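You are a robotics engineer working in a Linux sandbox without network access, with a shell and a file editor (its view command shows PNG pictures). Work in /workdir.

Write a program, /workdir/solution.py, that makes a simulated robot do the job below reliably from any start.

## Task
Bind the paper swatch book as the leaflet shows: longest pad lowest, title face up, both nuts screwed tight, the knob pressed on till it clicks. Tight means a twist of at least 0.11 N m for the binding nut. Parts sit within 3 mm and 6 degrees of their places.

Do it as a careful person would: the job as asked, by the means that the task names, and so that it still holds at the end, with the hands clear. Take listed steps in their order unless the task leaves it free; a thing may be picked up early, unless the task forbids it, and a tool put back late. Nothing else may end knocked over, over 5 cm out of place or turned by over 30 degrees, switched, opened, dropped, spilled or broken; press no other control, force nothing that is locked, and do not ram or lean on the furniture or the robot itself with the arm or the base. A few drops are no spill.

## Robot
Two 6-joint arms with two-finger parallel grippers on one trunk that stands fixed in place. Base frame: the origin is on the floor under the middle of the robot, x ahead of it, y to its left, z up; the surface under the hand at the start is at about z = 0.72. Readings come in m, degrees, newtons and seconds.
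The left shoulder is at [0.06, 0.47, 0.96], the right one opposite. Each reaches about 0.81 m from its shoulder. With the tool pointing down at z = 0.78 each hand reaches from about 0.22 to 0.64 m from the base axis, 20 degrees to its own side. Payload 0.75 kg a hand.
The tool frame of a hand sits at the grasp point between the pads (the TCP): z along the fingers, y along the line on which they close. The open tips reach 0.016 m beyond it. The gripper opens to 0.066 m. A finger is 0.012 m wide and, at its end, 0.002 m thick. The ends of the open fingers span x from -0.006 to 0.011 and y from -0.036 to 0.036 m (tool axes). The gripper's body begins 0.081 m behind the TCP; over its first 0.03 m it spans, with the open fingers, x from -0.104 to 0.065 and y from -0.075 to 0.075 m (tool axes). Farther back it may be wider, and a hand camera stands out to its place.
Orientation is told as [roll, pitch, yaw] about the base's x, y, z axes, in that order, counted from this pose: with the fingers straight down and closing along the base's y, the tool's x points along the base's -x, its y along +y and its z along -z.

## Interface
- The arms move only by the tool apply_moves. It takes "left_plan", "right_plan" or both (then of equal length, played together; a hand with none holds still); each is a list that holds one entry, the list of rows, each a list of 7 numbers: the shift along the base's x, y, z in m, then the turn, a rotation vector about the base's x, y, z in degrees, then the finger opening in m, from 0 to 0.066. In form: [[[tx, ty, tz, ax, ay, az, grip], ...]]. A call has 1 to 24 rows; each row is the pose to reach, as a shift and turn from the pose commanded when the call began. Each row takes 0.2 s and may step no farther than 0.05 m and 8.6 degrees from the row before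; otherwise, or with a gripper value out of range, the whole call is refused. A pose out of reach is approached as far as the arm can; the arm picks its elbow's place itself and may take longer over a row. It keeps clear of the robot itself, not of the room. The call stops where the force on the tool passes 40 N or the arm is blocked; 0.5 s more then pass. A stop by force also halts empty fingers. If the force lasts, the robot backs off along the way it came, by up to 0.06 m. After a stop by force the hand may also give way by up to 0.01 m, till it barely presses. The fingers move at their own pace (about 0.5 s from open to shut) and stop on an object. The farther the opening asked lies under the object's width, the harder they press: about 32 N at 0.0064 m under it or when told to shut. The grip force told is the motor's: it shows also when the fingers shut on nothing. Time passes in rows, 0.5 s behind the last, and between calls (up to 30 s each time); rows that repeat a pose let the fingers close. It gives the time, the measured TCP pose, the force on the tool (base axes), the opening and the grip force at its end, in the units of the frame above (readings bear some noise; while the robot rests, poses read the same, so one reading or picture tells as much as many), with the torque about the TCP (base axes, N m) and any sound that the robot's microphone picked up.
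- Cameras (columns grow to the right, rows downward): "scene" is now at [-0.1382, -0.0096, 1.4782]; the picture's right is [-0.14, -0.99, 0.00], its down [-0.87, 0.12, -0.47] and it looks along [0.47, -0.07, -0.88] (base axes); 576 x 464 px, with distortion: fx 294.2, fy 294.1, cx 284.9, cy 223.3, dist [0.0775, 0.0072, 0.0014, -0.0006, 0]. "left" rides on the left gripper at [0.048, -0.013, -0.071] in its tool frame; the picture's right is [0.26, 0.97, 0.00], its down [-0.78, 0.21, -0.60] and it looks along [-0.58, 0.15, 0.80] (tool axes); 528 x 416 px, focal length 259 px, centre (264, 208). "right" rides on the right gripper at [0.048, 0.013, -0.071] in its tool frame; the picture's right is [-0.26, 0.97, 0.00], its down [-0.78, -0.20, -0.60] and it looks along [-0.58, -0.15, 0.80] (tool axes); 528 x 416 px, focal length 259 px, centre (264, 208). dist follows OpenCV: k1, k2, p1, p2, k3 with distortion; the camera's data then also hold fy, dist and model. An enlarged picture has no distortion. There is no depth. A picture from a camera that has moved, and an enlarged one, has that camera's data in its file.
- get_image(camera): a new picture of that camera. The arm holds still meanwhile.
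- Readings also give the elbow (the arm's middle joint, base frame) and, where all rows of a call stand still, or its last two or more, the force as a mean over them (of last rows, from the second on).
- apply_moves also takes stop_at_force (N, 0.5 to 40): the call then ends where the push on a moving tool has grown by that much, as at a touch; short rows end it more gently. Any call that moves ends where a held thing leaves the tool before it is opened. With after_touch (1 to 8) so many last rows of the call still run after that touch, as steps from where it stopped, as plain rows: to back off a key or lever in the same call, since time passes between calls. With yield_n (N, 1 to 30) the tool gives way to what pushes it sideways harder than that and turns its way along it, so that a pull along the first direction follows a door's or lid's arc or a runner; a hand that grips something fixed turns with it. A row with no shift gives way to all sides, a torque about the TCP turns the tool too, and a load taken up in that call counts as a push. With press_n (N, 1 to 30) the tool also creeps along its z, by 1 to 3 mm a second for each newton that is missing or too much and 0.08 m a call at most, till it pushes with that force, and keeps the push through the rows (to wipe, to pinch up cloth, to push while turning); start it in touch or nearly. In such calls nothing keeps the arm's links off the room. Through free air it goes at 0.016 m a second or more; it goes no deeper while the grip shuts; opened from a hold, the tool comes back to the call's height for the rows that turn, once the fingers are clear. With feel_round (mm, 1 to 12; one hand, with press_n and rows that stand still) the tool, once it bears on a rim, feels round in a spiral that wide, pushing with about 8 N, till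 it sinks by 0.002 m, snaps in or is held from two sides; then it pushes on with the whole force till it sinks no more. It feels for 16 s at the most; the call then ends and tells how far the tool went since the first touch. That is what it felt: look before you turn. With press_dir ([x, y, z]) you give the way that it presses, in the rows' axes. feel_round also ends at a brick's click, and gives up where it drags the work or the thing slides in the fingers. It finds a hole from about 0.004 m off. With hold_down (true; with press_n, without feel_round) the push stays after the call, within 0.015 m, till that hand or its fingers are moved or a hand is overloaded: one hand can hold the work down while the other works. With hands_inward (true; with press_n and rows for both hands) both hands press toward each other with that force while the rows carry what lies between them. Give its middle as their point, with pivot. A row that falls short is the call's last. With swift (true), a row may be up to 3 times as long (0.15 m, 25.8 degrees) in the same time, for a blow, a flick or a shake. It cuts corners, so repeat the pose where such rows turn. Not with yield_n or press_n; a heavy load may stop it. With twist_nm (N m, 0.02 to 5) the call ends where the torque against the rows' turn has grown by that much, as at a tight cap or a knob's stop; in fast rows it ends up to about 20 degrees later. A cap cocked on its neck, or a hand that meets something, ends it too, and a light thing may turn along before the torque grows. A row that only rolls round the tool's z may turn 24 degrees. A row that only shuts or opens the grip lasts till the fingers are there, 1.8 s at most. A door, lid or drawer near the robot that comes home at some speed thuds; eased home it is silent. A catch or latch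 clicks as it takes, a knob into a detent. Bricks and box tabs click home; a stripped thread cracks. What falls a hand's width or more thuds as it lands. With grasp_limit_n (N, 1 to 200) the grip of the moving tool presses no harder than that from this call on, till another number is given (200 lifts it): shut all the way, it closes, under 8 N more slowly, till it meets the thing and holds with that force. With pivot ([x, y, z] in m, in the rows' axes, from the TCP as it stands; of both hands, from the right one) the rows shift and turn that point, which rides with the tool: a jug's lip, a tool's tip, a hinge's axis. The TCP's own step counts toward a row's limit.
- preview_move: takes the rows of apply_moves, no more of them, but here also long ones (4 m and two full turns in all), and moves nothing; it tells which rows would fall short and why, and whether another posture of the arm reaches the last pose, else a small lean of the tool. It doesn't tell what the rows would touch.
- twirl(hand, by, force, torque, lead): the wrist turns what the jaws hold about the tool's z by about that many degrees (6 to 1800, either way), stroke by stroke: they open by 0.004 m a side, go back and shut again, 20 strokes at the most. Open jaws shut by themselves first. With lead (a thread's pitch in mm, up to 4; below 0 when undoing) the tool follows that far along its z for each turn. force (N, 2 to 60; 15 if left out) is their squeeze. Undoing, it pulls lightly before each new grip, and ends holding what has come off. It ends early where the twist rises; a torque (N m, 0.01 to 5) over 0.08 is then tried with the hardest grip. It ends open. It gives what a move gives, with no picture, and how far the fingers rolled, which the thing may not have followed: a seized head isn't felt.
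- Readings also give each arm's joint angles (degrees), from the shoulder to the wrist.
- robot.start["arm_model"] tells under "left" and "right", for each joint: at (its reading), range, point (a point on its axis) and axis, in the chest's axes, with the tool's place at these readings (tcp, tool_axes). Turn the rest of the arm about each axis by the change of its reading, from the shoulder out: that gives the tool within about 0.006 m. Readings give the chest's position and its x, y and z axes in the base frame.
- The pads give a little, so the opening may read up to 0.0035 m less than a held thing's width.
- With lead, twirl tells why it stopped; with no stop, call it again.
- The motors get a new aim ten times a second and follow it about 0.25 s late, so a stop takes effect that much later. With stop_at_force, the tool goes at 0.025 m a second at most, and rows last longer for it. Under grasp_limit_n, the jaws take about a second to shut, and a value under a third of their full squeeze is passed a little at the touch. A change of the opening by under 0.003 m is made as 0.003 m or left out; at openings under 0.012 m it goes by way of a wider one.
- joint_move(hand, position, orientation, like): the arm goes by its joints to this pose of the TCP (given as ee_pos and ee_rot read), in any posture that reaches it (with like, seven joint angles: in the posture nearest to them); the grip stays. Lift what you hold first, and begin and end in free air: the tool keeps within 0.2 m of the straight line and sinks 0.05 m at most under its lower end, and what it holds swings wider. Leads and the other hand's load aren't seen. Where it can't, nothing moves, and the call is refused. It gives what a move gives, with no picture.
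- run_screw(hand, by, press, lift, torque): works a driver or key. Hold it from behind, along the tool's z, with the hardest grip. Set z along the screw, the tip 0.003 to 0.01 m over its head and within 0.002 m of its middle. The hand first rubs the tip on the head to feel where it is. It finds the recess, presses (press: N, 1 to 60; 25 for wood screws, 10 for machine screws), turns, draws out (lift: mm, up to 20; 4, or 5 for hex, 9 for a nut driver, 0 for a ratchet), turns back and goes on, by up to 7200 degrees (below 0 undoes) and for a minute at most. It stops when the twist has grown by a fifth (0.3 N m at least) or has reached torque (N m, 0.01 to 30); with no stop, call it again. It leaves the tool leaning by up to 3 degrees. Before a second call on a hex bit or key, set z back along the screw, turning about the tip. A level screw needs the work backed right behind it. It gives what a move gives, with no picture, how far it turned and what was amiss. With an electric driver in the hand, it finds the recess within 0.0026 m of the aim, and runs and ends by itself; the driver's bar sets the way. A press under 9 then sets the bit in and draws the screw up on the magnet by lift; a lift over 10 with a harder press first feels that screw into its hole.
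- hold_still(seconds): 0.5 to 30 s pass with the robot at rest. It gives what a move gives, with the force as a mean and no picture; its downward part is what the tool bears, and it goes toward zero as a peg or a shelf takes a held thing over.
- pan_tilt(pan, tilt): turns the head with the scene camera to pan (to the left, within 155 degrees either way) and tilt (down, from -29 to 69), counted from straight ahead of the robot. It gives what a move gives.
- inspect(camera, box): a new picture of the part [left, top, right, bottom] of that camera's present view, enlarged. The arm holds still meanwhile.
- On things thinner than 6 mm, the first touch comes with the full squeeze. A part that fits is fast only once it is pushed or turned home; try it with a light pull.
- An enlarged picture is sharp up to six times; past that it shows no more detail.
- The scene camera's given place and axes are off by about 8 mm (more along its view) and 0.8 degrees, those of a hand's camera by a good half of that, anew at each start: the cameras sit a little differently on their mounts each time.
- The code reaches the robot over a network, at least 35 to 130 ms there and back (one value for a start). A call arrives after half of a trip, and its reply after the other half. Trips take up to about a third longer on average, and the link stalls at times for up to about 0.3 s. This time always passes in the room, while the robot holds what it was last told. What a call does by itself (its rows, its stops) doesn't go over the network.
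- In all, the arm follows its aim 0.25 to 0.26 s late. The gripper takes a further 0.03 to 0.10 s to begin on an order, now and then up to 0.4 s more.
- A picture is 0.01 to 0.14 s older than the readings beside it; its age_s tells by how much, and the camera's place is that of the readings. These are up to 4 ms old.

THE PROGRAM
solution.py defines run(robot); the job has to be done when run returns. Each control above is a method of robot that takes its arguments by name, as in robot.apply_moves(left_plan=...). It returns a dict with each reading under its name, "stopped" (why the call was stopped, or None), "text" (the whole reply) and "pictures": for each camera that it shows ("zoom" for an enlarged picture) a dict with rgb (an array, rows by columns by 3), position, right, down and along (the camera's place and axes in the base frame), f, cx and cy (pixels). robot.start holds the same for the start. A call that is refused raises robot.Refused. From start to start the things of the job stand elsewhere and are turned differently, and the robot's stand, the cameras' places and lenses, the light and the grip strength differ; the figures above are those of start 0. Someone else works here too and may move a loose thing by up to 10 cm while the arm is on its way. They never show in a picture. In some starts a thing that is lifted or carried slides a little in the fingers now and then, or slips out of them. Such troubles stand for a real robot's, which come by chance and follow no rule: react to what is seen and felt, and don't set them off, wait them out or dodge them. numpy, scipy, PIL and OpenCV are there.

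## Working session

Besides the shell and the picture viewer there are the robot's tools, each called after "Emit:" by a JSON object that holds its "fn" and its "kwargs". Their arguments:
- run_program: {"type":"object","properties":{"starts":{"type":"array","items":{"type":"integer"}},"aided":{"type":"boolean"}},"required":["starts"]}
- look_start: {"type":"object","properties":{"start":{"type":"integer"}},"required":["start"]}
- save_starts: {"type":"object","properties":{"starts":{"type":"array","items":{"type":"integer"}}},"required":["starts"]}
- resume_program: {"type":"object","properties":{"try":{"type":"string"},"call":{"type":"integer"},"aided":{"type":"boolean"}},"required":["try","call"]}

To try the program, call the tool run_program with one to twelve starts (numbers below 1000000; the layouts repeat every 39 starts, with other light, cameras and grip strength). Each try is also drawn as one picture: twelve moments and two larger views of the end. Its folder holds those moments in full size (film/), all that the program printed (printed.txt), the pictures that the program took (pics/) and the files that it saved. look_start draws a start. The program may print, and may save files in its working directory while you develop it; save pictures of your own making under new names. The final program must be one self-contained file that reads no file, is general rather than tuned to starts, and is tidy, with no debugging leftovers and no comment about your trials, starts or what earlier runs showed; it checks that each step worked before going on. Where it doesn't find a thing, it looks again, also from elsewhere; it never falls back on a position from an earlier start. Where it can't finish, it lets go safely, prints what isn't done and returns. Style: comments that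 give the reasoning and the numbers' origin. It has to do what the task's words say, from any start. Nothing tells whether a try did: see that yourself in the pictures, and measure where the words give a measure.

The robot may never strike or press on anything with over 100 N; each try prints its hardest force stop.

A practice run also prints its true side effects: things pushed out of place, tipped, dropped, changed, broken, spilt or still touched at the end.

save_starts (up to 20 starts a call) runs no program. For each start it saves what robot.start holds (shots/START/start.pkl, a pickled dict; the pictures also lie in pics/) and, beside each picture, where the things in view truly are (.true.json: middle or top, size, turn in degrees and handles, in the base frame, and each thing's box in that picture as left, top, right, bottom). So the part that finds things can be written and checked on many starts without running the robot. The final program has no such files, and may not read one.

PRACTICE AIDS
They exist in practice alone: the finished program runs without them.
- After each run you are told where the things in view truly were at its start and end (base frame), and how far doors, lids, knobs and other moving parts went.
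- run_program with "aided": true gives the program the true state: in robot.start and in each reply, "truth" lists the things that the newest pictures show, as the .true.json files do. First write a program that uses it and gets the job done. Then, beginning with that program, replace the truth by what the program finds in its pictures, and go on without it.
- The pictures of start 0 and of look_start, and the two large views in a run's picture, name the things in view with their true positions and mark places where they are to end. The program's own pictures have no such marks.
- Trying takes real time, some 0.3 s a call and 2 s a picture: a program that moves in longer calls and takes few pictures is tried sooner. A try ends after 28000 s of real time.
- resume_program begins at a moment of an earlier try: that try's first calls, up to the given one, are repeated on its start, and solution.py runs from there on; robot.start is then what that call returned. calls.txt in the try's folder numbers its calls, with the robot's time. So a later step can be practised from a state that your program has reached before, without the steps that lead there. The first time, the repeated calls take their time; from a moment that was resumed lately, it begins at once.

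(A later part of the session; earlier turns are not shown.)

View /workdir/v.png

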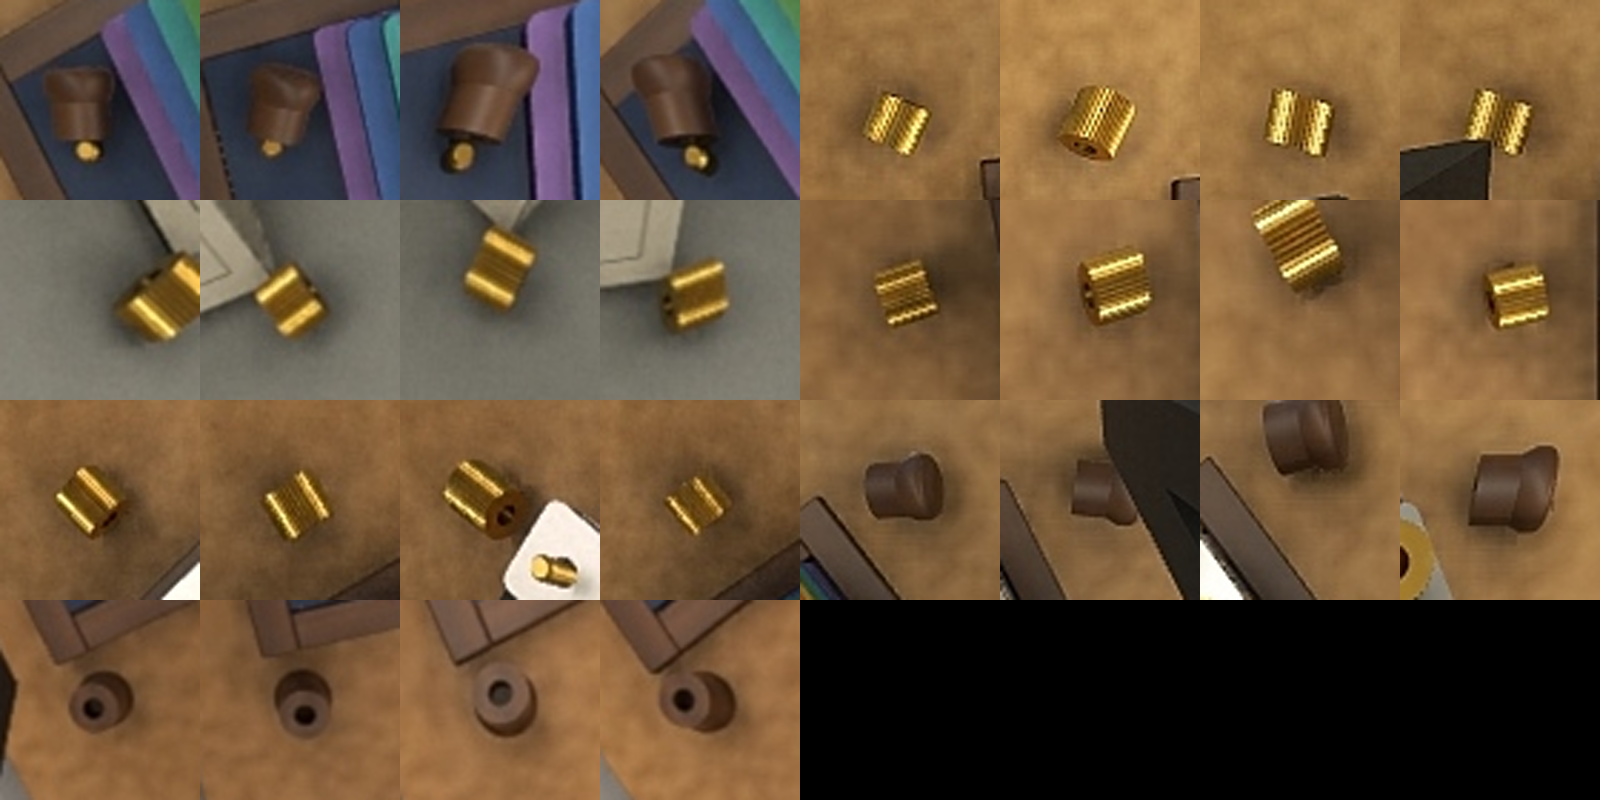

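```bash
cd /workdir; wc -l src/*.py; cat build.sh; cat src/a_head.py src/b_arm.py
```

```text
  150 src/a_head.py
  247 src/b_arm.py
  339 src/c_vision.py
   87 src/d_survey.py
  175 src/e_kit.py
  185 src/f_plan.py
  487 src/g_job.py
   87 src/z_dev.py
 1757 total
#!/bin/sh
# ./build.sh [final | dev/file.py]
cd /workdir
if [ "$1" = final ]; then cat src/[a-y]_*.py | python3 dev/strip.py > solution.py; else cat src/[a-y]_*.py $1 src/z_dev.py > solution.py; fi
python3 -m py_compile solution.py && wc -l solution.py
"""Bind the paper swatch book.

The hand cameras survey the kit, and the same pictures calibrate both arms. The right hand then
threads the pads (longest first), the front cover and the spine strip onto the posts, screws both
nuts tight and presses the knob on. What it cannot reach is first ferried to a free spot.
Lengths are in m and angles in radians unless a name or a comment says otherwise.
"""
import itertools
from collections import namedtuple
from contextlib import suppress

import cv2
import numpy as np
from scipy.ndimage import gaussian_filter1d, map_coordinates, maximum_filter
from scipy.optimize import least_squares, linear_sum_assignment
from scipy.spatial.transform import Rotation

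MM = 0.001
DEG = np.pi / 180
UP = np.array([0.0, 0.0, 1.0])

# The kit's sizes, measured in hand camera pictures. Where the parts lie is always looked up.
WIDTH = 52 * MM                          # of every sheet
HEAD = 12 * MM                           # from the holes to the sheet's near end
HOLE_Y, HOLE_R = 15 * MM, 3.5 * MM
SHEETS = [("%d mm pad" % n, n * MM, 3.9 * MM) for n in range(142, 77, -8)] + [
    ("front cover", 68 * MM, 3 * MM), ("spine strip", 24 * MM, 3 * MM)]   # in the leaflet's order
TITLE = MM * np.array([(-48, -24), (-18, 18)])           # its span along the cover and across it
BACK_LENGTH, BACK_TOP = 172 * MM, 6 * MM
POST_TOP, POST_R = 57.8 * MM, 2.92 * MM
SHOULDER = 12 * MM                       # under a post's tip, where its thread ends
THREAD, PITCH = 6.4 * MM, MM             # a nut's way from where the thread takes it to its seat; M6
TIGHT = 0.11                             # N m, from the task
SLIP = 0.0057                            # N m per N of grip: the nut's diameter times the pads' friction
PIN_TOP, PIN_R, PIN_X = 12.5 * MM, 2.9 * MM, -147.6 * MM
JIG_X, JIG_HALF, JIG_TOP = -74 * MM, (98.2 * MM, 38.6 * MM), 4.5 * MM
BOARD_X, BOARD_HALF, BOARD_THICK = -54 * MM, (150 * MM, 370 * MM), 9 * MM
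RISER_TOP, RISER_HALF = 10 * MM, 18 * MM   # the block that each sheet starts on, 0.6 of its length
WORKSPACE = np.array([(0.16, -0.68), (0.78, 0.58)])      # two corners of all that the arms reach
STAND_X, STAND_Z = 0.175, 0.835          # the front edge of the plate that carries the arms
TABLE_Z = 0.72                           # from the task; the survey refines it
# Round parts as (radius, height) from the foot upward.
POST_TIP = np.array([(POST_R, POST_TOP - 1.6 * MM), (2.03 * MM, POST_TOP)])
PIN = np.array([(PIN_R, BACK_TOP), (PIN_R, PIN_TOP - MM), (2 * MM, PIN_TOP)])
NUT = MM * np.array([(7.65, 0), (7.65, 12.8)])           # halfway up its knurls
KNOB_NECK = MM * np.array([(7.4, 0), (7.4, 9.5)])
KNOB_HEAD = MM * np.array([(7.4, 9.5), (8.5, 11.3), (9, 13.3), (8.8, 15.2), (8, 16.4), (6, 17)])
NUT_BORE = 3.2 * MM

# The gripper, from the task's figures and the fingers' outline in the hand cameras.
TIPS = MM * np.array([2.5, 0, 16])       # the point between the fingertips, in the tool's frame
TIP_HALF = 5.1 * MM                      # half of a fingertip's width
OPEN = 66 * MM
DOWN = np.diag([-1.0, 1.0, -1.0])        # the tool's axes at roll = pitch = yaw = 0


class Trouble(Exception):
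    """A step did not work out; the text tells what was seen or felt."""


class Lost(Trouble):
    """The part in work is not where it was thought to be."""


class Impasse(Exception):
    """The job cannot go on, and trying again would not help."""


# ---------------------------------------------------------------------------------- geometry

def rot_x(a):
    return np.array([[1, 0, 0], [0, np.cos(a), -np.sin(a)], [0, np.sin(a), np.cos(a)]])


def rot_y(a):
    return np.array([[np.cos(a), 0, np.sin(a)], [0, 1, 0], [-np.sin(a), 0, np.cos(a)]])


def rot_z(a):
    return np.array([[np.cos(a), -np.sin(a), 0], [np.sin(a), np.cos(a), 0], [0, 0, 1]])


def rot(vector):
    return cv2.Rodrigues(np.asarray(vector, float))[0]


def rotvec(matrix):
    return Rotation.from_matrix(matrix).as_rotvec()


def unit(v):
    return v / np.maximum(np.linalg.norm(v, axis=-1, keepdims=True), 1e-12)


def first(items):
    return items[0]


def grid(*axes):
    return np.array(list(itertools.product(*axes)), float)


class Pose:
    """A rigid motion. `a @ b` chains two of them, `a(points)` moves points."""

    def __init__(self, p=(0, 0, 0), R=np.eye(3)):
        self.p, self.R = np.array(p, float), R

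    def __matmul__(self, other):
        return Pose(self(other.p), self.R @ other.R)

    def __call__(self, points):
        return np.asarray(points) @ self.R.T + self.p

    def inv(self):
        return Pose(-self.p @ self.R, self.R.T)

    def shifted(self, by):
        return Pose(self.p + by, self.R)

    def raised(self, by):
        return self.shifted(by * UP)

    @property
    def yaw(self):
        return np.arctan2(self.R[1, 0], self.R[0, 0])

    @property
    def tilt(self):
        return np.arccos(np.clip(self.R[2, 2], -1, 1))


def flat(x, y, z, yaw=0.0):
    return Pose((x, y, z), rot_z(yaw))


def hand_pose(tips, heading, lean):
    """The tool with its fingertips at `tips`, its camera on the side of `heading`, pointing that way by `lean`.

    The fingers close level and across the heading. A lean of about 30 degrees lets the camera look
    straight down on what they hold.
    """
    R = rot_z(heading) @ rot_y(-lean) @ rot_x(np.pi)
    return Pose(tips - R @ TIPS, R)


def finger_points(opening, side, depths):
    """Corners of a finger's cross-sections at these depths behind its tip (tool frame)."""
    return TIPS + [(x * (TIP_HALF + 0.2 * d), side * (opening / 2 + y), -d) for d in depths
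                   for x in (-1, 0, 1) for y in (0, max(2 * MM, 0.5 * MM + 0.4 * d))]

# -------------------------------------------------------------------------------------- arms

class Chain:
    """Closed-form kinematics of an arm: waist, shoulder, elbow and a spherical wrist."""
    JOINTS = [0, 1, 3, 4, 5, 6]          # the third of the seven readings is a fixed joint
    FLANGE = rot_y(-np.pi / 2) @ DOWN

    def __init__(self, model, chest):
        points = np.array(model["point"]) + chest
        upper = points[3] - points[1]
        self.shoulder = points[1]
        self.mirror = np.sign(model["axis"][0][2])       # the left arm's roll joints count back
        self.upper = np.linalg.norm(upper)
        self.crook = np.arccos(upper[2] / self.upper) - model["at"][1] * DEG
        self.fore = np.linalg.norm(points[5] - points[3])
        self.hand = np.linalg.norm(model["tcp"] + chest - points[5])
        self.range = np.array(model["range"])[self.JOINTS] * DEG

    def forward(self, q):
        waist = rot_z(self.mirror * q[0])
        fore = waist @ rot_y(q[1] + q[2] - np.pi / 2)
        R = fore @ rot_x(self.mirror * q[3]) @ rot_y(q[4]) @ rot_x(self.mirror * q[5]) @ self.FLANGE
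        elbow = self.shoulder + self.upper * (waist @ rot_y(q[1] + self.crook))[:, 2]
        return Pose(elbow + self.fore * fore[:, 0] + self.hand * R[:, 2], R)

    def wrist(self, tool):
        return tool.p - self.hand * tool.R[:, 2] - self.shoulder

    def inverse(self, tool):
        """The elbow-up joint angles for this pose; of a stretched arm if it is too far."""
        w = self.wrist(tool)
        d = min(np.linalg.norm(w), self.upper + self.fore - 1e-6)
        waist = np.arctan2(w[1], w[0])
        pitch = (np.arccos(unit(w)[2])
                 - np.arccos((self.upper ** 2 + d * d - self.fore ** 2) / (2 * self.upper * d)))
        bend = np.arccos((d * d - self.upper ** 2 - self.fore ** 2) / (2 * self.upper * self.fore))
        M = (rot_z(waist) @ rot_y(pitch + bend - np.pi / 2)).T @ tool.R @ self.FLANGE.T
        return np.array([self.mirror * waist, pitch - self.crook, bend + self.crook,
                         self.mirror * np.arctan2(M[1, 0], -M[2, 0]), np.arccos(np.clip(M[0, 0], -1, 1)),
                         self.mirror * np.arctan2(M[0, 1], M[0, 2])])


class Arm:
    """One arm, moved in true coordinates.

    Two errors are made up for. The readings are off by an offset in each joint, and the camera
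    sits off its told place: `calibration` holds both. And each soft joint rests behind its
    command, by one lag after moving up and by another after moving down: `lag` learns these.
    """
    TYPICAL_LAG = DEG * np.array([[-0.25, -1.7, -0.95, -0.2, -0.2, -0.38], [0.25, -0.4, -0.1, 0.1, 0.05, 0.36]])
    LAG_SPREAD = DEG * np.array([0.35, 0.7, 0.45, 0.25, 0.2, 0.25])
    STIFFNESS = 250                                      # N m per radian, of shoulder and elbow alike

    def __init__(self, robot, name):
        self.robot, self.name = robot, name
        self.chain = Chain(robot.start["arm_model"][name], np.array(robot.start["chest position"]))
        self.side = -self.chain.mirror                   # +1 for the left arm
        self.calibration = np.zeros(9)                   # joint offsets, then the camera's turn
        self.lag = self.TYPICAL_LAG.copy()
        self.opening = OPEN
        self.part = self.held = None                     # what it holds, and that in the tool's frame
        self.heard = ""
        self.take_readings(robot.start)
        self.command, self.adrift = self.q, True         # adrift: the command is only guessed
        picture = robot.start["pictures"][name]
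        u, _, v = np.linalg.svd(np.array([picture[k] for k in ("right", "down", "along")]).T)
        self.seat = self.chain.forward(self.q).inv() @ Pose(picture["position"], u @ v)

    def take_readings(self, reply):
        self.reply = reply
        self.heard += str(reply.get("heard", ""))
        R = Rotation.from_euler("xyz", self.reading("ee_rot"), degrees=True).as_matrix() @ DOWN
        self.q = self.chain.inverse(Pose(self.reading("ee_pos"), R))

    def order(self, control, **arguments):
        """Every move goes through here, and is checked for a stop and for the loss of the load."""
        try:
            self.take_readings(getattr(self.robot, control)(**arguments))
            stop = self.reply["stopped"]
        except self.robot.Refused as refusal:
            stop = "refused: %s" % refusal
        if stop or "out of reach" in self.reply["text"]:     # the motors then hold the arm where it is
            self.command, self.adrift = self.aim(self.q, np.zeros(6)), True
        if self.part and self.reading("grip_width") < self.part.width - 5 * MM:
            raise Lost("the %s is no longer between the fingers" % self.release().name)
        if stop:
            raise Trouble("the %s arm was %s" % (self.name, stop))

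    def release(self):
        """From now on the load counts as lying where it was last held."""
        part, self.part = self.part, None
        part.pose = self.tool @ self.held
        return part

    def reading(self, key):
        return self.reply[self.name + "_" + key]

    @property
    def bears(self):
        """Whether something pushes the hand up. In free air the joints' friction shows as up to 4.5 N."""
        return self.reading("ft_force")[2] > 5

    def tool_at(self, q):
        return self.chain.forward(q + self.calibration[:6])

    @property
    def tool(self):
        return self.tool_at(self.q)

    @property
    def mount(self):
        """The camera in the tool's frame. It is turned about the fingertips, whose place in its view is known."""
        return Pose(TIPS, rot(self.calibration[6:])) @ self.seat.shifted(-TIPS)

    def joints_for(self, tool):
        return self.chain.inverse(tool) - self.calibration[:6]

    def reaches(self, tool):
        """Within the joints' ranges, with room for the lag, and clear of both singular postures and of the trunk."""
        if np.linalg.norm(self.chain.wrist(tool)) > self.chain.upper + self.chain.fore:
            return False
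        q = self.joints_for(tool)
        margin = DEG * np.array([3, 2, 0, 50, 3, 2.5])
        return bool(np.all(q > self.chain.range[:, 0] + margin) and np.all(q < self.chain.range[:, 1] - margin)
                    and self.chain.crook + 20 * DEG < q[2] < 155 * DEG and q[4] > 7 * DEG)

    def aim(self, q, way):
        """The command under which the joints come to rest at q, when they have moved this `way`."""
        return q + self.lag.mean(0) + np.clip(way / (0.06 * DEG), -1, 1) * (self.lag[1] - self.lag[0]) / 2

    def learn(self, way):
        """After a move through free air, the joints' distance from their command is their lag."""
        # The two wrist rolls stand in for each other, the more so the straighter the wrist is.
        rolls = 0.2 * np.sin(self.q[4]) ** 2
        for lag, moved in zip(self.lag, (way < -0.06 * DEG, way > 0.06 * DEG)):
            lag += moved * [0.35, 0.35, 0.2, rolls, 0.15, rolls] * np.clip(self.command - self.q - lag, -0.6 * DEG, 0.6 * DEG)
        self.lag = np.clip(self.lag, self.TYPICAL_LAG - self.LAG_SPREAD, self.TYPICAL_LAG + self.LAG_SPREAD)

    def go(self, tool):
        """Move by the joints, from free air to free air."""
        way = self.joints_for(tool) - self.q
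        self.command = self.aim(self.q + way, way)
        pose = self.chain.forward(self.command)
        self.order("joint_move", hand=self.name, position=pose.p.tolist(), like=np.insert(self.command / DEG, 2, 0).tolist(),
                   orientation=Rotation.from_matrix(pose.R @ DOWN).as_euler("xyz", degrees=True).tolist())
        self.adrift = False
        self.learn(way)

    def play(self, commands, **options):
        """Send joint commands as rows. Rows count from the last command, so that is kept track of."""
        steps = []
        for a, b in zip([self.command] + commands, commands):
            change = self.chain.forward(a).inv() @ self.chain.forward(b)
            n = 1 + int(max(np.linalg.norm(change.p) / (42 * MM), np.linalg.norm(rotvec(change.R)) / (8 * DEG)))
            steps += [a + (b - a) * (i + 1) / n for i in range(n)]
        for begin in range(0, len(steps), 24):
            start, rows = self.chain.forward(self.command), []
            for self.command in steps[begin:begin + 24]:
                pose = self.chain.forward(self.command)
                rows.append([*(pose.p - start.p), *(rotvec(pose.R @ start.R.T) / DEG), self.opening])
            self.order("apply_moves", **{self.name + "_plan": [np.array(rows).tolist()]}, **options)

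    def follow(self, tools):
        path = [self.q] + [self.joints_for(tool) for tool in tools]
        self.play([self.aim(b, (b - a) * len(tools)) for a, b in zip(path, path[1:])])

    def straight(self, goal, free=False):
        """Shift the tool along a straight line; gives how far above the goal it stays."""
        way, turns = goal.p - self.tool.p, self.joints_for(goal) - self.q
        n = 2 + int(np.linalg.norm(way) / (7 * MM))
        self.follow([goal.shifted(-way * i / n) for i in reversed(range(n))])
        if free and not self.bears and not self.adrift:
            self.learn(turns)
        return self.miss(goal)[2]

    def miss(self, goal):
        return self.tool(TIPS) - goal(TIPS)

    def settle(self, tool, within):
        """Come down on a pose in free air till it is hit closely: each approach scatters by about 0.6 mm."""
        for attempt in range(8):
            if self.miss(tool)[2] < 5 * MM:
                self.straight(tool.raised(7 * MM), True)
            if self.straight(tool, True) > 3 * MM and self.bears and attempt:
                raise Trouble("something keeps the %s hand from coming down" % self.name)
            if np.linalg.norm(self.miss(tool) * (1, 1, 0.4)) < within * (1 + 0.1 * attempt):
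                return
        self.adrift = True                               # that would explain a miss that stays

    def touch_down(self, tool):
        """Come down on this pose and on, 2 mm at a time, till the hand no longer follows."""
        before = np.inf
        for deeper in MM * np.arange(2, 13, 2):
            self.straight(tool.raised(-deeper))
            height = self.miss(tool)[2]
            if before - height < 0.6 * MM and height + deeper > 2 * MM:
                break
            before = height

    def levers(self):
        """How far the fingertips sink for each radian of each joint."""
        return np.array([(self.tool(TIPS) - self.tool_at(self.q + nudge)(TIPS))[2] for nudge in 1e-5 * np.eye(6)]) / 1e-5

    def nod(self, depth):
        """The turn of the shoulder joint alone that lowers the fingertips by this much."""
        return np.eye(6)[1] * depth / self.levers()[1]

    def dip(self, depth):
        """Sink by the shoulder alone. That keeps the aim: in short moves the other joints stick, then jump."""
        way = self.nod(depth)
        self.play([self.aim(self.q + way * share, way) for share in (0.5, 1)])

    def creep(self, tool):
        """Sink to this pose's height in steps that are too small to overshoot it, and leave no push behind."""
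        for _ in range(12):
            if self.miss(tool)[2] < 0.3 * MM:
                break
            self.play([self.command + self.nod(min(0.7 * self.miss(tool)[2], 1.5 * MM))])
        self.play([self.aim(self.q, np.zeros(6))])

    def push(self, forces, until=lambda: False):
        """Press straight down with each of these forces (N) in turn, unless the aim is reached sooner.

        A lower command alone would also push outward, so each joint is wound up by its own lever.
        """
        q, levers = self.q, self.levers()
        for force in forces:
            if not until():
                self.play([self.aim(q, levers * (0, 1, 1, 0, 0, 0)) + force * levers / self.STIFFNESS] * 2)

    def fingers(self, opening, limit=200):
        """Open or shut the fingers; gives the opening that they reach."""
        self.opening = opening
        self.play([self.command] * 2, grasp_limit_n=limit)
        return self.reading("grip_width")

    def look(self, at=None, zoom=1.0):
        """A picture, enlarged round the point `at` if asked."""
        if zoom == 1:
            return View(self, self.robot.get_image(camera=self.name)["pictures"][self.name])
        whole = View(self, self.robot.start["pictures"][self.name])
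        half = whole.size / zoom / 2
        middle = np.clip(whole.project(at), half, whole.size - half)
        box = np.r_[middle - half, middle + half].astype(int).tolist()
        return View(self, self.robot.inspect(camera=self.name, box=box)["pictures"]["zoom"])
```

```bash
cd /workdir; cat src/c_vision.py src/d_survey.py
```

```text
# ------------------------------------------------------------------------ outlines of the parts
# An outline is a function of the camera's place in the part's frame. It gives points on the edges
# that show from there, and the edges' directions. A sheet's frame and the book's have their origin
# between the holes, at the underside, with x toward the near end; a round part's is at its foot.

def join(*edges):
    return np.vstack([e[0] for e in edges]), np.vstack([e[1] for e in edges])


def line(a, b, step=3 * MM):
    a, b = np.array(a), np.array(b)
    n = max(2, int(np.linalg.norm(b - a) / step))
    return a + np.linspace(0, 1, n)[:, None] * (b - a), np.tile(unit(b - a), (n, 1))


def circle(x, y, z, r, n=16):
    a = np.arange(n) * 2 * np.pi / n
    return np.c_[x + r * np.cos(a), y + r * np.sin(a), np.full(n, z)], np.c_[-np.sin(a), np.cos(a), 0 * a]


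def slab(eye, x0, x1, half, top, bottom):
    """The sides of a slab, without its rounded corners: the lower edge where the side shows."""
    c = 4 * MM
    sides = [line((x0 + c, y, z), (x1 - c, y, z)) for y in (-half, half)
             for z in [bottom if eye[1] / y > 1 else top]]
    ends = [line((x, c - half, z), (x, half - c, z)) for x, shows in ((x0, eye[0] < x0), (x1, eye[0] > x1))
            for z in [bottom if shows else top]]
    return sides + ends


def silhouette(eye, profile, x=0.0, y=0.0, step=1.5 * MM):
    """The outline of a convex round body: the hull of its circles as seen from the eye."""
    points = np.vstack([circle(x, y, z, r, 48)[0] for r, z in profile])
    seen = np.float32((points - eye)[:, :2] / (points - eye)[:, 2:] * (profile[-1][1] - eye[2]))
    order = cv2.convexHull(seen, returnPoints=False)[:, 0]
    order = np.r_[order, order[0]]
    length = np.r_[0, np.cumsum(np.linalg.norm(np.diff(seen[order], axis=0), axis=1))]
    at = np.arange(0, length[-1], step)
    here, ahead, behind = (np.transpose([np.interp(at + d, length, c, period=length[-1]) for c in points[order].T])
                           for d in (0, step / 3, -step / 3))
    return here, unit(ahead - behind)


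def beside(eye, edges, centre, radius, side=1):
    """Those edges that, seen from the eye, lie outside a level circle; inside it with `side` -1."""
    points, ways = edges
    crossing = points + (eye - points) * ((centre[2] - points[:, 2]) / (eye[2] - points[:, 2]))[:, None]
    keep = side * (np.linalg.norm(crossing - centre, axis=1) - radius) > 0
    return points[keep], ways[keep]


def sheet_outline(length, thick):
    def outline(eye):
        # A hole's wall has the sheet's colour, so the clear edge is that of what shows through both rims.
        rims = [beside(eye, circle(0, y, z, HOLE_R, 20), (0, y, thick - z), HOLE_R, -1)
                for y in (-HOLE_Y, HOLE_Y) for z in (0, thick)]
        return join(*slab(eye, HEAD - length, HEAD, WIDTH / 2, thick, 0), *rims)
    return outline


def top_outline(length, thick):
    """A sheet's upper edges alone: on the stack, its lower ones merge with the next sheet's."""
    return lambda eye: join(*slab(eye, HEAD - length, HEAD, WIDTH / 2, thick, thick))


def back_outline(eye):
    return join(*slab(eye, HEAD - BACK_LENGTH, HEAD, WIDTH / 2, BACK_TOP, BACK_TOP),
                *slab(eye, JIG_X - JIG_HALF[0], JIG_X + JIG_HALF[0], JIG_HALF[1], JIG_TOP, 0))


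def stud_outline(eye, x, y, profile):
    """A post or the pin: its silhouette without the foot, and the rim of its flat tip."""
    points, ways = silhouette(eye, profile, x, y, 0.7 * MM)
    keep = points[:, 2] > profile[0, 1] + 0.1 * MM
    return join((points[keep], ways[keep]), circle(x, y, profile[-1, 1], profile[-1, 0], 20))


def posts_outline(bare, sides=(-1, 1)):
    """The posts, of which the length `bare` shows; lower down than 20 mm they tell nothing more."""
    profile = np.vstack([(POST_R, POST_TOP - min(bare, 20 * MM)), POST_TIP])
    return lambda eye: join(*(stud_outline(eye, 0, side * HOLE_Y, profile) for side in sides))


def pin_outline(eye):
    return stud_outline(eye, PIN_X, 0, PIN)


def nut_outline(eye):
    return join(silhouette(eye, NUT), circle(0, 0, NUT[-1, 1], NUT_BORE, 24))


def knob_outline(eye):
    return join(*(beside(eye, silhouette(eye, own, step=MM), height * UP, radius + 0.5 * MM)
                  for own, (radius, height) in ((KNOB_HEAD, KNOB_NECK[0]), (KNOB_NECK, KNOB_HEAD[2]))))


# ------------------------------------------------------------------------------------ pictures

def edge_field(tones):
    """Each pixel's edge direction as a doubled angle, the same for a step up and down; weak edges count less."""
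    tones = cv2.GaussianBlur(tones, (0, 0), 0.5)
    slope = (cv2.Sobel(tones, cv2.CV_32F, 0, 1) + 1j * cv2.Sobel(tones, cv2.CV_32F, 1, 0)) / 8
    return np.sum(slope ** 2, 2) / (np.sum(np.abs(slope) ** 2, 2) + 0.25 ** 2)


class View:
    """A hand camera's picture. Its pose follows the arm's calibration, also a later one."""

    def __init__(self, arm, picture):
        self.arm, self.q, self.rgb = arm, arm.q, picture["rgb"]
        self.f, self.centre = picture["f"], np.array([picture["cx"], picture["cy"]])
        self.size = np.array(self.rgb.shape[1::-1])
        self.zoom = self.f / arm.robot.start["pictures"][arm.name]["f"]
        self.opening = arm.reading("grip_width")
        # The square root evens out the grain, and the edges' strength in light and shade.
        self.tones = cv2.GaussianBlur(np.sqrt(self.rgb.astype(np.float32) + 4), (0, 0), 0.7)
        self.hide_fingers()

    @property
    def camera(self):
        return self.arm.tool_at(self.q) @ self.arm.mount

    def camera_slopes(self):
        """How the camera shifts and turns with each number of the calibration."""
        camera, calibration, slopes = self.camera, self.arm.calibration, []
        for nudge in 1e-5 * np.eye(len(calibration)):
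            self.arm.calibration = calibration + nudge
            slopes.append(np.r_[self.camera.p - camera.p, rotvec(self.camera.R @ camera.R.T)] / 1e-5)
        self.arm.calibration = calibration
        return np.transpose(slopes)

    def pixels(self, in_camera):
        return self.centre + self.f * in_camera[..., :2] / np.maximum(in_camera[..., 2:], 5 * MM)

    def project(self, points):
        return self.pixels(self.camera.inv()(points))

    def hide(self, corners):
        """Leave out what lies behind the body with these corners, and 1 mm round it."""
        hull = cv2.convexHull(np.int32(self.project(corners)))
        cv2.fillConvexPoly(self.hidden, hull, 1)
        cv2.polylines(self.hidden, [hull], True, 1, 1 + int(5 * self.zoom))

    def hide_fingers(self):
        self.hidden = np.zeros(self.rgb.shape[:2], np.uint8)
        for side in (-1, 1):
            corners = finger_points(self.opening, side, (0, 66 * MM))
            bulge = corners[6:] + (-25 * MM, side * 6 * MM, 0)           # at the finger's base
            self.hide(self.arm.tool_at(self.q)(np.vstack([corners, bulge])))

    def clear(self, pixels):
        """Which pixels lie well within the picture and are not hidden."""
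        inside = np.all((pixels > 5) & (pixels < self.size - 5), axis=-1)
        return inside & (self.sample(self.hidden, pixels, cv2.INTER_NEAREST) == 0)

    @staticmethod
    def sample(image, pixels, how=cv2.INTER_LINEAR):
        at = np.float32(np.clip(pixels, -9999, 9999) - 0.5).reshape(len(pixels), -1, 2)
        return cv2.remap(image, at, None, how).reshape(pixels.shape[:-1] + image.shape[2:])

    def colour(self, points):
        return np.median(self.sample(self.rgb, self.project(points)), axis=0) + 1.0

    def edges(self, pose, outline, reach):
        """Look across the outline, up to `reach` to either side, for the edges in the picture.

        Gives the outline's points in view, the pixels found, their normals and which are real.
        """
        to_camera = self.camera.inv() @ pose
        points, ways = outline(to_camera.inv().p)
        pixels = self.pixels(to_camera(points))
        keep = self.clear(pixels)
        points, pixels = points[keep], pixels[keep]
        if not keep.any():
            return points, pixels, pixels, np.zeros(0, bool)
        along = unit(self.pixels(to_camera(points + 0.1 * MM * ways[keep])) - pixels)
        normal = along[:, ::-1] * (1, -1)
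        reach = max(1.5, reach * self.f / np.median(to_camera(points)[:, 2]))
        steps = np.arange(-reach - 2, reach + 2, 0.5)
        across = pixels[:, None] + steps[:, None] * normal[:, None]
        profile = sum(self.sample(self.tones, across + k * along[:, None]) for k in (-1, 0, 1)) / 3
        slope = 2 * np.linalg.norm(gaussian_filter1d(profile, 1.2 * self.zoom ** 0.4, axis=1, order=1), axis=2)
        peaks = slope[:, 1:-1] * (slope[:, 1:-1] >= np.maximum(slope[:, :-2], slope[:, 2:]))
        best = np.argmax(np.sqrt(peaks) * np.exp(-0.7 * (steps[1:-1] / reach) ** 2), axis=1)
        rows = np.arange(len(points))
        low, top, high = (slope[rows, best + k] for k in range(3))
        offset = steps[best + 1] + 0.25 * (low - high) / np.minimum(low - 2 * top + high, -1e-6)
        real = peaks[rows, best] > 0.16 / self.zoom ** 0.3           # grain and cork stay under this
        return points, pixels + np.clip(offset, -reach - 2, reach + 2)[:, None] * normal, normal, real


def misses(view, pose, points, pixels, normal):
    """How far the found edges lie from the outline, in pixels of the plain picture."""
    return np.sum((view.project(pose(points)) - pixels) * normal, axis=1) / view.zoom ** 0.6


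def support(views, pose, outline):
    """The share of the outline in view that lies on edges, and the share that is in view."""
    on_edge = in_view = 0
    for view in views:
        points, pixels, normal, real = view.edges(pose, outline, 0.5 * MM)
        on_edge += np.sum(real & (np.abs(misses(view, pose, points, pixels, normal)) < 0.9))
        in_view += len(points)
    return on_edge / max(in_view, 1), in_view / len(outline(pose.inv()(views[0].camera.p))[0]) / len(views)


def edge_terms(view, pose, points, pixels, normal, real, search):
    """For a least squares step: the misses, their weights and their slopes by a shift of the points."""
    camera = view.camera
    local = camera.inv()(pose(points))
    scale = view.f / local[:, 2] / view.zoom ** 0.6
    slope = scale[:, None] * np.c_[normal, -np.sum(normal * local[:, :2], 1) / local[:, 2]] @ camera.R.T
    miss = misses(view, pose, points, pixels, normal)
    # Edges are good to about half a pixel; the far-off ones belong to something else.
    return miss, real / 0.5 ** 2 / (1 + (miss / np.maximum(0.5, scale * search / 3)) ** 2), slope


def fit(views, pose, outline, doubt, reach=3 * MM):
    """Move the outline onto the edges in the views, searching less widely in each round.

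    `doubt` tells how far the pose may be off: a shift along its own axes, then a turn about them.
    """
    start, change, doubt = pose, np.zeros(6), np.maximum(doubt, 1e-7)
    for search in np.geomspace(reach, 0.4 * MM, 5):
        found = [(view, view.edges(pose, outline, search)) for view in views]
        for _ in range(3):
            H, b = np.diag(1 / doubt ** 2), -change / doubt ** 2
            for view, edges in found:
                if len(edges[0]):
                    miss, weight, slope = edge_terms(view, pose, *edges, search)
                    J = np.c_[slope @ start.R, np.cross(edges[0], slope @ pose.R)]
                    H, b = H + J.T * weight @ J, b - J.T * weight @ miss
            change = change + np.linalg.solve(H, b)
            pose = start @ Pose(change[:3], rot(change[3:]))
    return pose


def best_fit(views, starts, outline, doubt, reach=3 * MM):
    """The support and the pose of the first clearly good fit from these starts, or else of the best."""
    found = []
    for start in starts:
        pose = fit(views, start, outline, doubt, reach)
        found.append((support(views, pose, outline)[0], pose))
        if found[-1][0] > 0.75:
            break
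    return max(found, key=first)


def scan(view, poses, outline, shifts):
    """Of these poses, each shifted along its own axes by each of `shifts`, the one that lies best on edges."""
    field, found = edge_field(view.tones), []
    field = np.dstack([field.real, field.imag])
    for pose in poses:
        to_camera = view.camera.inv() @ pose
        points, ways = outline(to_camera.inv().p)
        pixels = view.pixels(to_camera(points + shifts[:, None]))
        along = unit(view.pixels(to_camera(points + 0.1 * MM * ways)) - view.pixels(to_camera(points))) @ (1, 1j)
        agreement = (view.sample(field, pixels) @ (1, 1j) * along ** 2).real
        # A hidden point tells nothing either way. Of near equals, the smaller shift is the likelier.
        score = np.where(view.clear(pixels), agreement, 0.4).mean(1) - 0.05 * np.sum(shifts ** 2, 1) / np.max(shifts) ** 2
        found.append((score.max(), pose @ Pose(shifts[score.argmax()])))
    return max(found, key=first)[1]


def square(reach, step, heights=(0,)):
    across = np.arange(-reach, reach + step / 2, step)
    return grid(across, across, heights)


def doubt_of(across, height, yaw=0.0, tilt=0.0):
    return np.array([across, across, height, tilt, tilt, yaw])


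class Plan:
    """The views redrawn from straight above in 1 mm pixels, for things at height z or on some `levels` from there up.

    `field` is the mean of their edge fields, in which the edges at other heights blur out.
    """
    CELL = MM * np.array([1, 1, 3])

    def __init__(self, views, z, area=WORKSPACE, levels=1):
        self.corner, self.shape = np.r_[area[0], z], np.r_[np.int32((area[1] - area[0]) / MM), levels]
        self.field = np.zeros(self.shape, np.complex64)
        for level in range(levels):
            places = np.float32(self.place(np.dstack([*np.mgrid[:self.shape[0], :self.shape[1]], np.full(self.shape[:2], level)])))
            total = 0.02 if levels == 1 else 0.5         # to tell a height, several views have to agree
            for view in views:
                pixels, steep = view.project(places), np.float32(unit(view.camera.p - places)[..., 2])
                weight = cv2.erode(np.uint8(view.clear(pixels) & (steep > 0.55)), np.ones((9, 9))) * steep ** 4
                self.field[..., level] += weight * edge_field(view.sample(view.tones, pixels))
                total = total + weight
            self.field[..., level] /= total

    def place(self, cells):
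        return self.corner + cells * self.CELL

    def at(self, values, cells):
        return values[tuple(np.moveaxis(np.clip(np.int32(np.round(cells)), 0, self.shape - 1), -1, 0))]

    def agreement(self, origin, turns, points, ways):
        """How well the edges agree with this piece of an outline (1 at best), for each of these turns of it."""
        points, ways = (np.einsum("tij,nj->tni", turns, each) for each in (points, ways))
        along = unit(ways[..., :2]) @ (1, -1j)
        return -np.mean(self.at(self.field, (origin + points - self.corner) / self.CELL) * along ** 2, axis=1).real

    def match(self, points, ways):
        """The agreement with this level outline for each place."""
        size = int(np.abs(points[:, :2]).max() / MM) + 2
        kernel = np.zeros((2 * size + 1,) * 2, np.complex64)
        np.add.at(kernel, tuple(np.int32(np.round(points[:, :2] / MM)).T + size), -(ways @ (1, 1j, 0)) ** 2 / len(points))
        return np.dstack([sum(cv2.filter2D(part(level).copy(), -1, part(kernel).copy()) for part in (np.real, np.imag))
                          for level in np.moveaxis(self.field, 2, 0)])

    def peaks(self, score, least):
        """Where the score has its peaks, best first."""
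        cells = np.argwhere((score == maximum_filter(score, 9)) & (score > least))
        cells = cells[np.argsort(-self.at(score, cells))]
        ahead, behind = (self.at(score, cells[:, None] + way * np.eye(3)) for way in (1, -1))
        return self.place(cells + (ahead - behind) / 2 / np.maximum(2 * self.at(score, cells)[:, None] - ahead - behind, 1e-6))

    def rings(self, radius, least):
        return self.peaks(self.match(*circle(0, 0, 0, radius, 64)), least)

    def hole_pairs(self, least):
        holes = self.rings(0.87 * HOLE_R, least)[:80]                # seen aslant, they look smaller
        return [(a, b) for a, b in itertools.combinations(holes, 2)
                if abs(np.linalg.norm(a - b) - 2 * HOLE_Y) < 3.5 * MM and abs(a[2] - b[2]) < 1.4 * HOLE_Y]

    def sheet_at(self, pair, length):
        """The score and the pose of a sheet's top face, if it has this length and this pair of holes."""
        y, origin = unit(pair[0] - pair[1]), np.mean(pair, axis=0)
        x = unit(np.cross(y, UP))
        pitches = np.arange(-72, 73, 1.5) if self.shape[2] > 1 else [0]
        turns = np.c_[x, y, np.cross(x, y)] @ Rotation.from_euler("YZ", grid(pitches, np.r_[-4:5, 176:185]), degrees=True).as_matrix()
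        left, right, end, head = slab(np.zeros(3), HEAD - length, HEAD, WIDTH / 2, 0, 0)
        # All sheets agree on the sides as far as they go; the far end tells the length.
        scores = (self.agreement(origin, turns, *join(left, right, head)) + self.agreement(origin, turns, *end)) / 2
        return scores.max(), Pose(origin, turns[scores.argmax()])

# ------------------------------------------------------------------- calibrating, finding things

# What the task tells of the errors: degrees at the wrist, and 0.5 degrees in the camera's mount.
CALIBRATION_DOUBT = DEG * np.array([1, 0.8, 0.8, 2.5, 2.5, 2.5, 0.4, 0.4, 0.4])


def seat_camera(arm, views):
    """Find the camera's place on the hand from the fingers, which alone stay sharp in the views' mean."""
    mean = cv2.resize(np.uint8(np.mean([view.rgb for view in views], axis=(0, 3))), None, fx=3, fy=3)
    light = cv2.threshold(mean, 0, 1, cv2.THRESH_OTSU)[1]
    distance = cv2.distanceTransform(light, cv2.DIST_L2, 0) - cv2.distanceTransform(1 - light, cv2.DIST_L2, 0)
    half = views[0].opening / 2
    edge = [(x * TIP_HALF, half, 0) for x in np.linspace(-0.7, 0.7, 8)]
    for d in np.linspace(2 * MM, 14 * MM, 8):
        edge += [(TIP_HALF + 0.21 * d, half + 0.2 * MM + 0.39 * d, -d), (-TIP_HALF - 0.19 * d, half, -d)]
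    points = TIPS + np.vstack([edge, np.multiply(edge, (1, -1, 1))])

    def residuals(shift):
        pixels = views[0].pixels(arm.seat.shifted(shift * MM).inv()(points))
        return map_coordinates(distance, (3 * pixels - 0.5).T[::-1], order=1) / 3

    fits = [least_squares(residuals, start, loss="soft_l1") for start in itertools.product((-3.0, 3.0), repeat=3)]
    arm.seat = arm.seat.shifted(min(fits, key=lambda f: f.cost).x * MM)
    for view in views:
        view.hide_fingers()


def on_plane(view, pixels, z):
    camera = view.camera
    rays = np.c_[(pixels - view.centre) / view.f, np.ones(len(pixels))] @ camera.R.T
    return camera.p + rays * ((z - camera.p[2]) / rays[:, 2:])


def calibrate(arms, views):
    """Fit both arms' calibration so that all views agree on the sheets' holes; gives the board's height."""
    level = TABLE_Z + BOARD_THICK + RISER_TOP + SHEETS[0][2]
    doubt = np.r_[CALIBRATION_DOUBT, CALIBRATION_DOUBT, 5 * MM]

    def apply(x):
        arms[0].calibration, arms[1].calibration = x[:9].copy(), x[9:18].copy()
        return np.vstack([on_plane(view, pixels, level + x[18]) for view, pixels in sights]).reshape(-1, 2, 3)[..., :2]

    def residuals(x):
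        holes = apply(x)
        apart = np.linalg.norm(holes[:, 0] - holes[:, 1], axis=1) - 2 * HOLE_Y
        scatter = holes - np.tensordot(same / same.sum(1, keepdims=True), holes, 1)
        return np.r_[scatter.ravel(), apart, 0.3 * MM * x / doubt] / MM

    x = np.zeros(19)
    for radii in ((40 * MM, 20 * MM), (8 * MM, 3 * MM)):
        sights = [(view, view.project(np.array(sorted(pair, key=lambda hole: hole[1] + 0.3 * hole[0]))))
                  for view in views for pair in Plan([view], level + x[18]).hole_pairs(0.5)]
        if len(sights) < 20:
            raise Lost("too few sheets are in view to calibrate the cameras by")
        for radius in radii:
            middles = apply(x).mean(1)
            same = np.linalg.norm(middles[:, None] - middles, axis=2) < radius
            x = least_squares(residuals, x, loss="soft_l1", f_scale=radius / MM / 15, x_scale=doubt, max_nfev=20).x
        apply(x)
    return TABLE_Z + BOARD_THICK + x[18]


def refine_calibration(arms, views, sheets):
    """Fit the calibration, the sheets' places and their common height to all of their edges."""
    doubt = np.r_[CALIBRATION_DOUBT, CALIBRATION_DOUBT, np.ones(1 + 3 * len(sheets))]
    for search in MM * np.array([4, 3, 2, 2, 1.5, 1, 1, 0.7, 0.5, 0.5]):
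        H = np.diag(1 / doubt ** 2)
        b = -H @ np.r_[arms[0].calibration, arms[1].calibration, np.zeros(len(doubt) - 18)]
        for view in views:
            own, camera, motions = 9 * arms.index(view.arm), view.camera, view.camera_slopes()
            for i, sheet in enumerate(sheets):
                edges = view.edges(sheet.pose, sheet.outline, search)
                if len(edges[0]) < 10 or unit(camera.p - sheet.pose.p)[2] < 0.6:
                    continue
                miss, weight, slope = edge_terms(view, sheet.pose, *edges, search)
                world, J = sheet.pose(edges[0]), np.zeros((len(miss), len(doubt)))
                J[:, own:own + 9] = -np.c_[slope, np.cross(world - camera.p, slope)] @ motions
                J[:, 18] = slope[:, 2]
                J[:, 19 + 3 * i:22 + 3 * i] = np.c_[slope[:, :2], np.cross(world - sheet.pose.p, slope)[:, 2]]
                weight /= 20                     # neighbouring points of an edge err alike
                H, b = H + J.T * weight @ J, b - J.T * weight @ miss
        step = np.linalg.solve(H, b)
        for arm, change in zip(arms, step[:18].reshape(2, 9)):
            arm.calibration = arm.calibration + change
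        for sheet, (x, y, yaw) in zip(sheets, step[19:].reshape(-1, 3)):
            sheet.pose = flat(*sheet.pose.p + (x, y, step[18]), sheet.pose.yaw + yaw)
```

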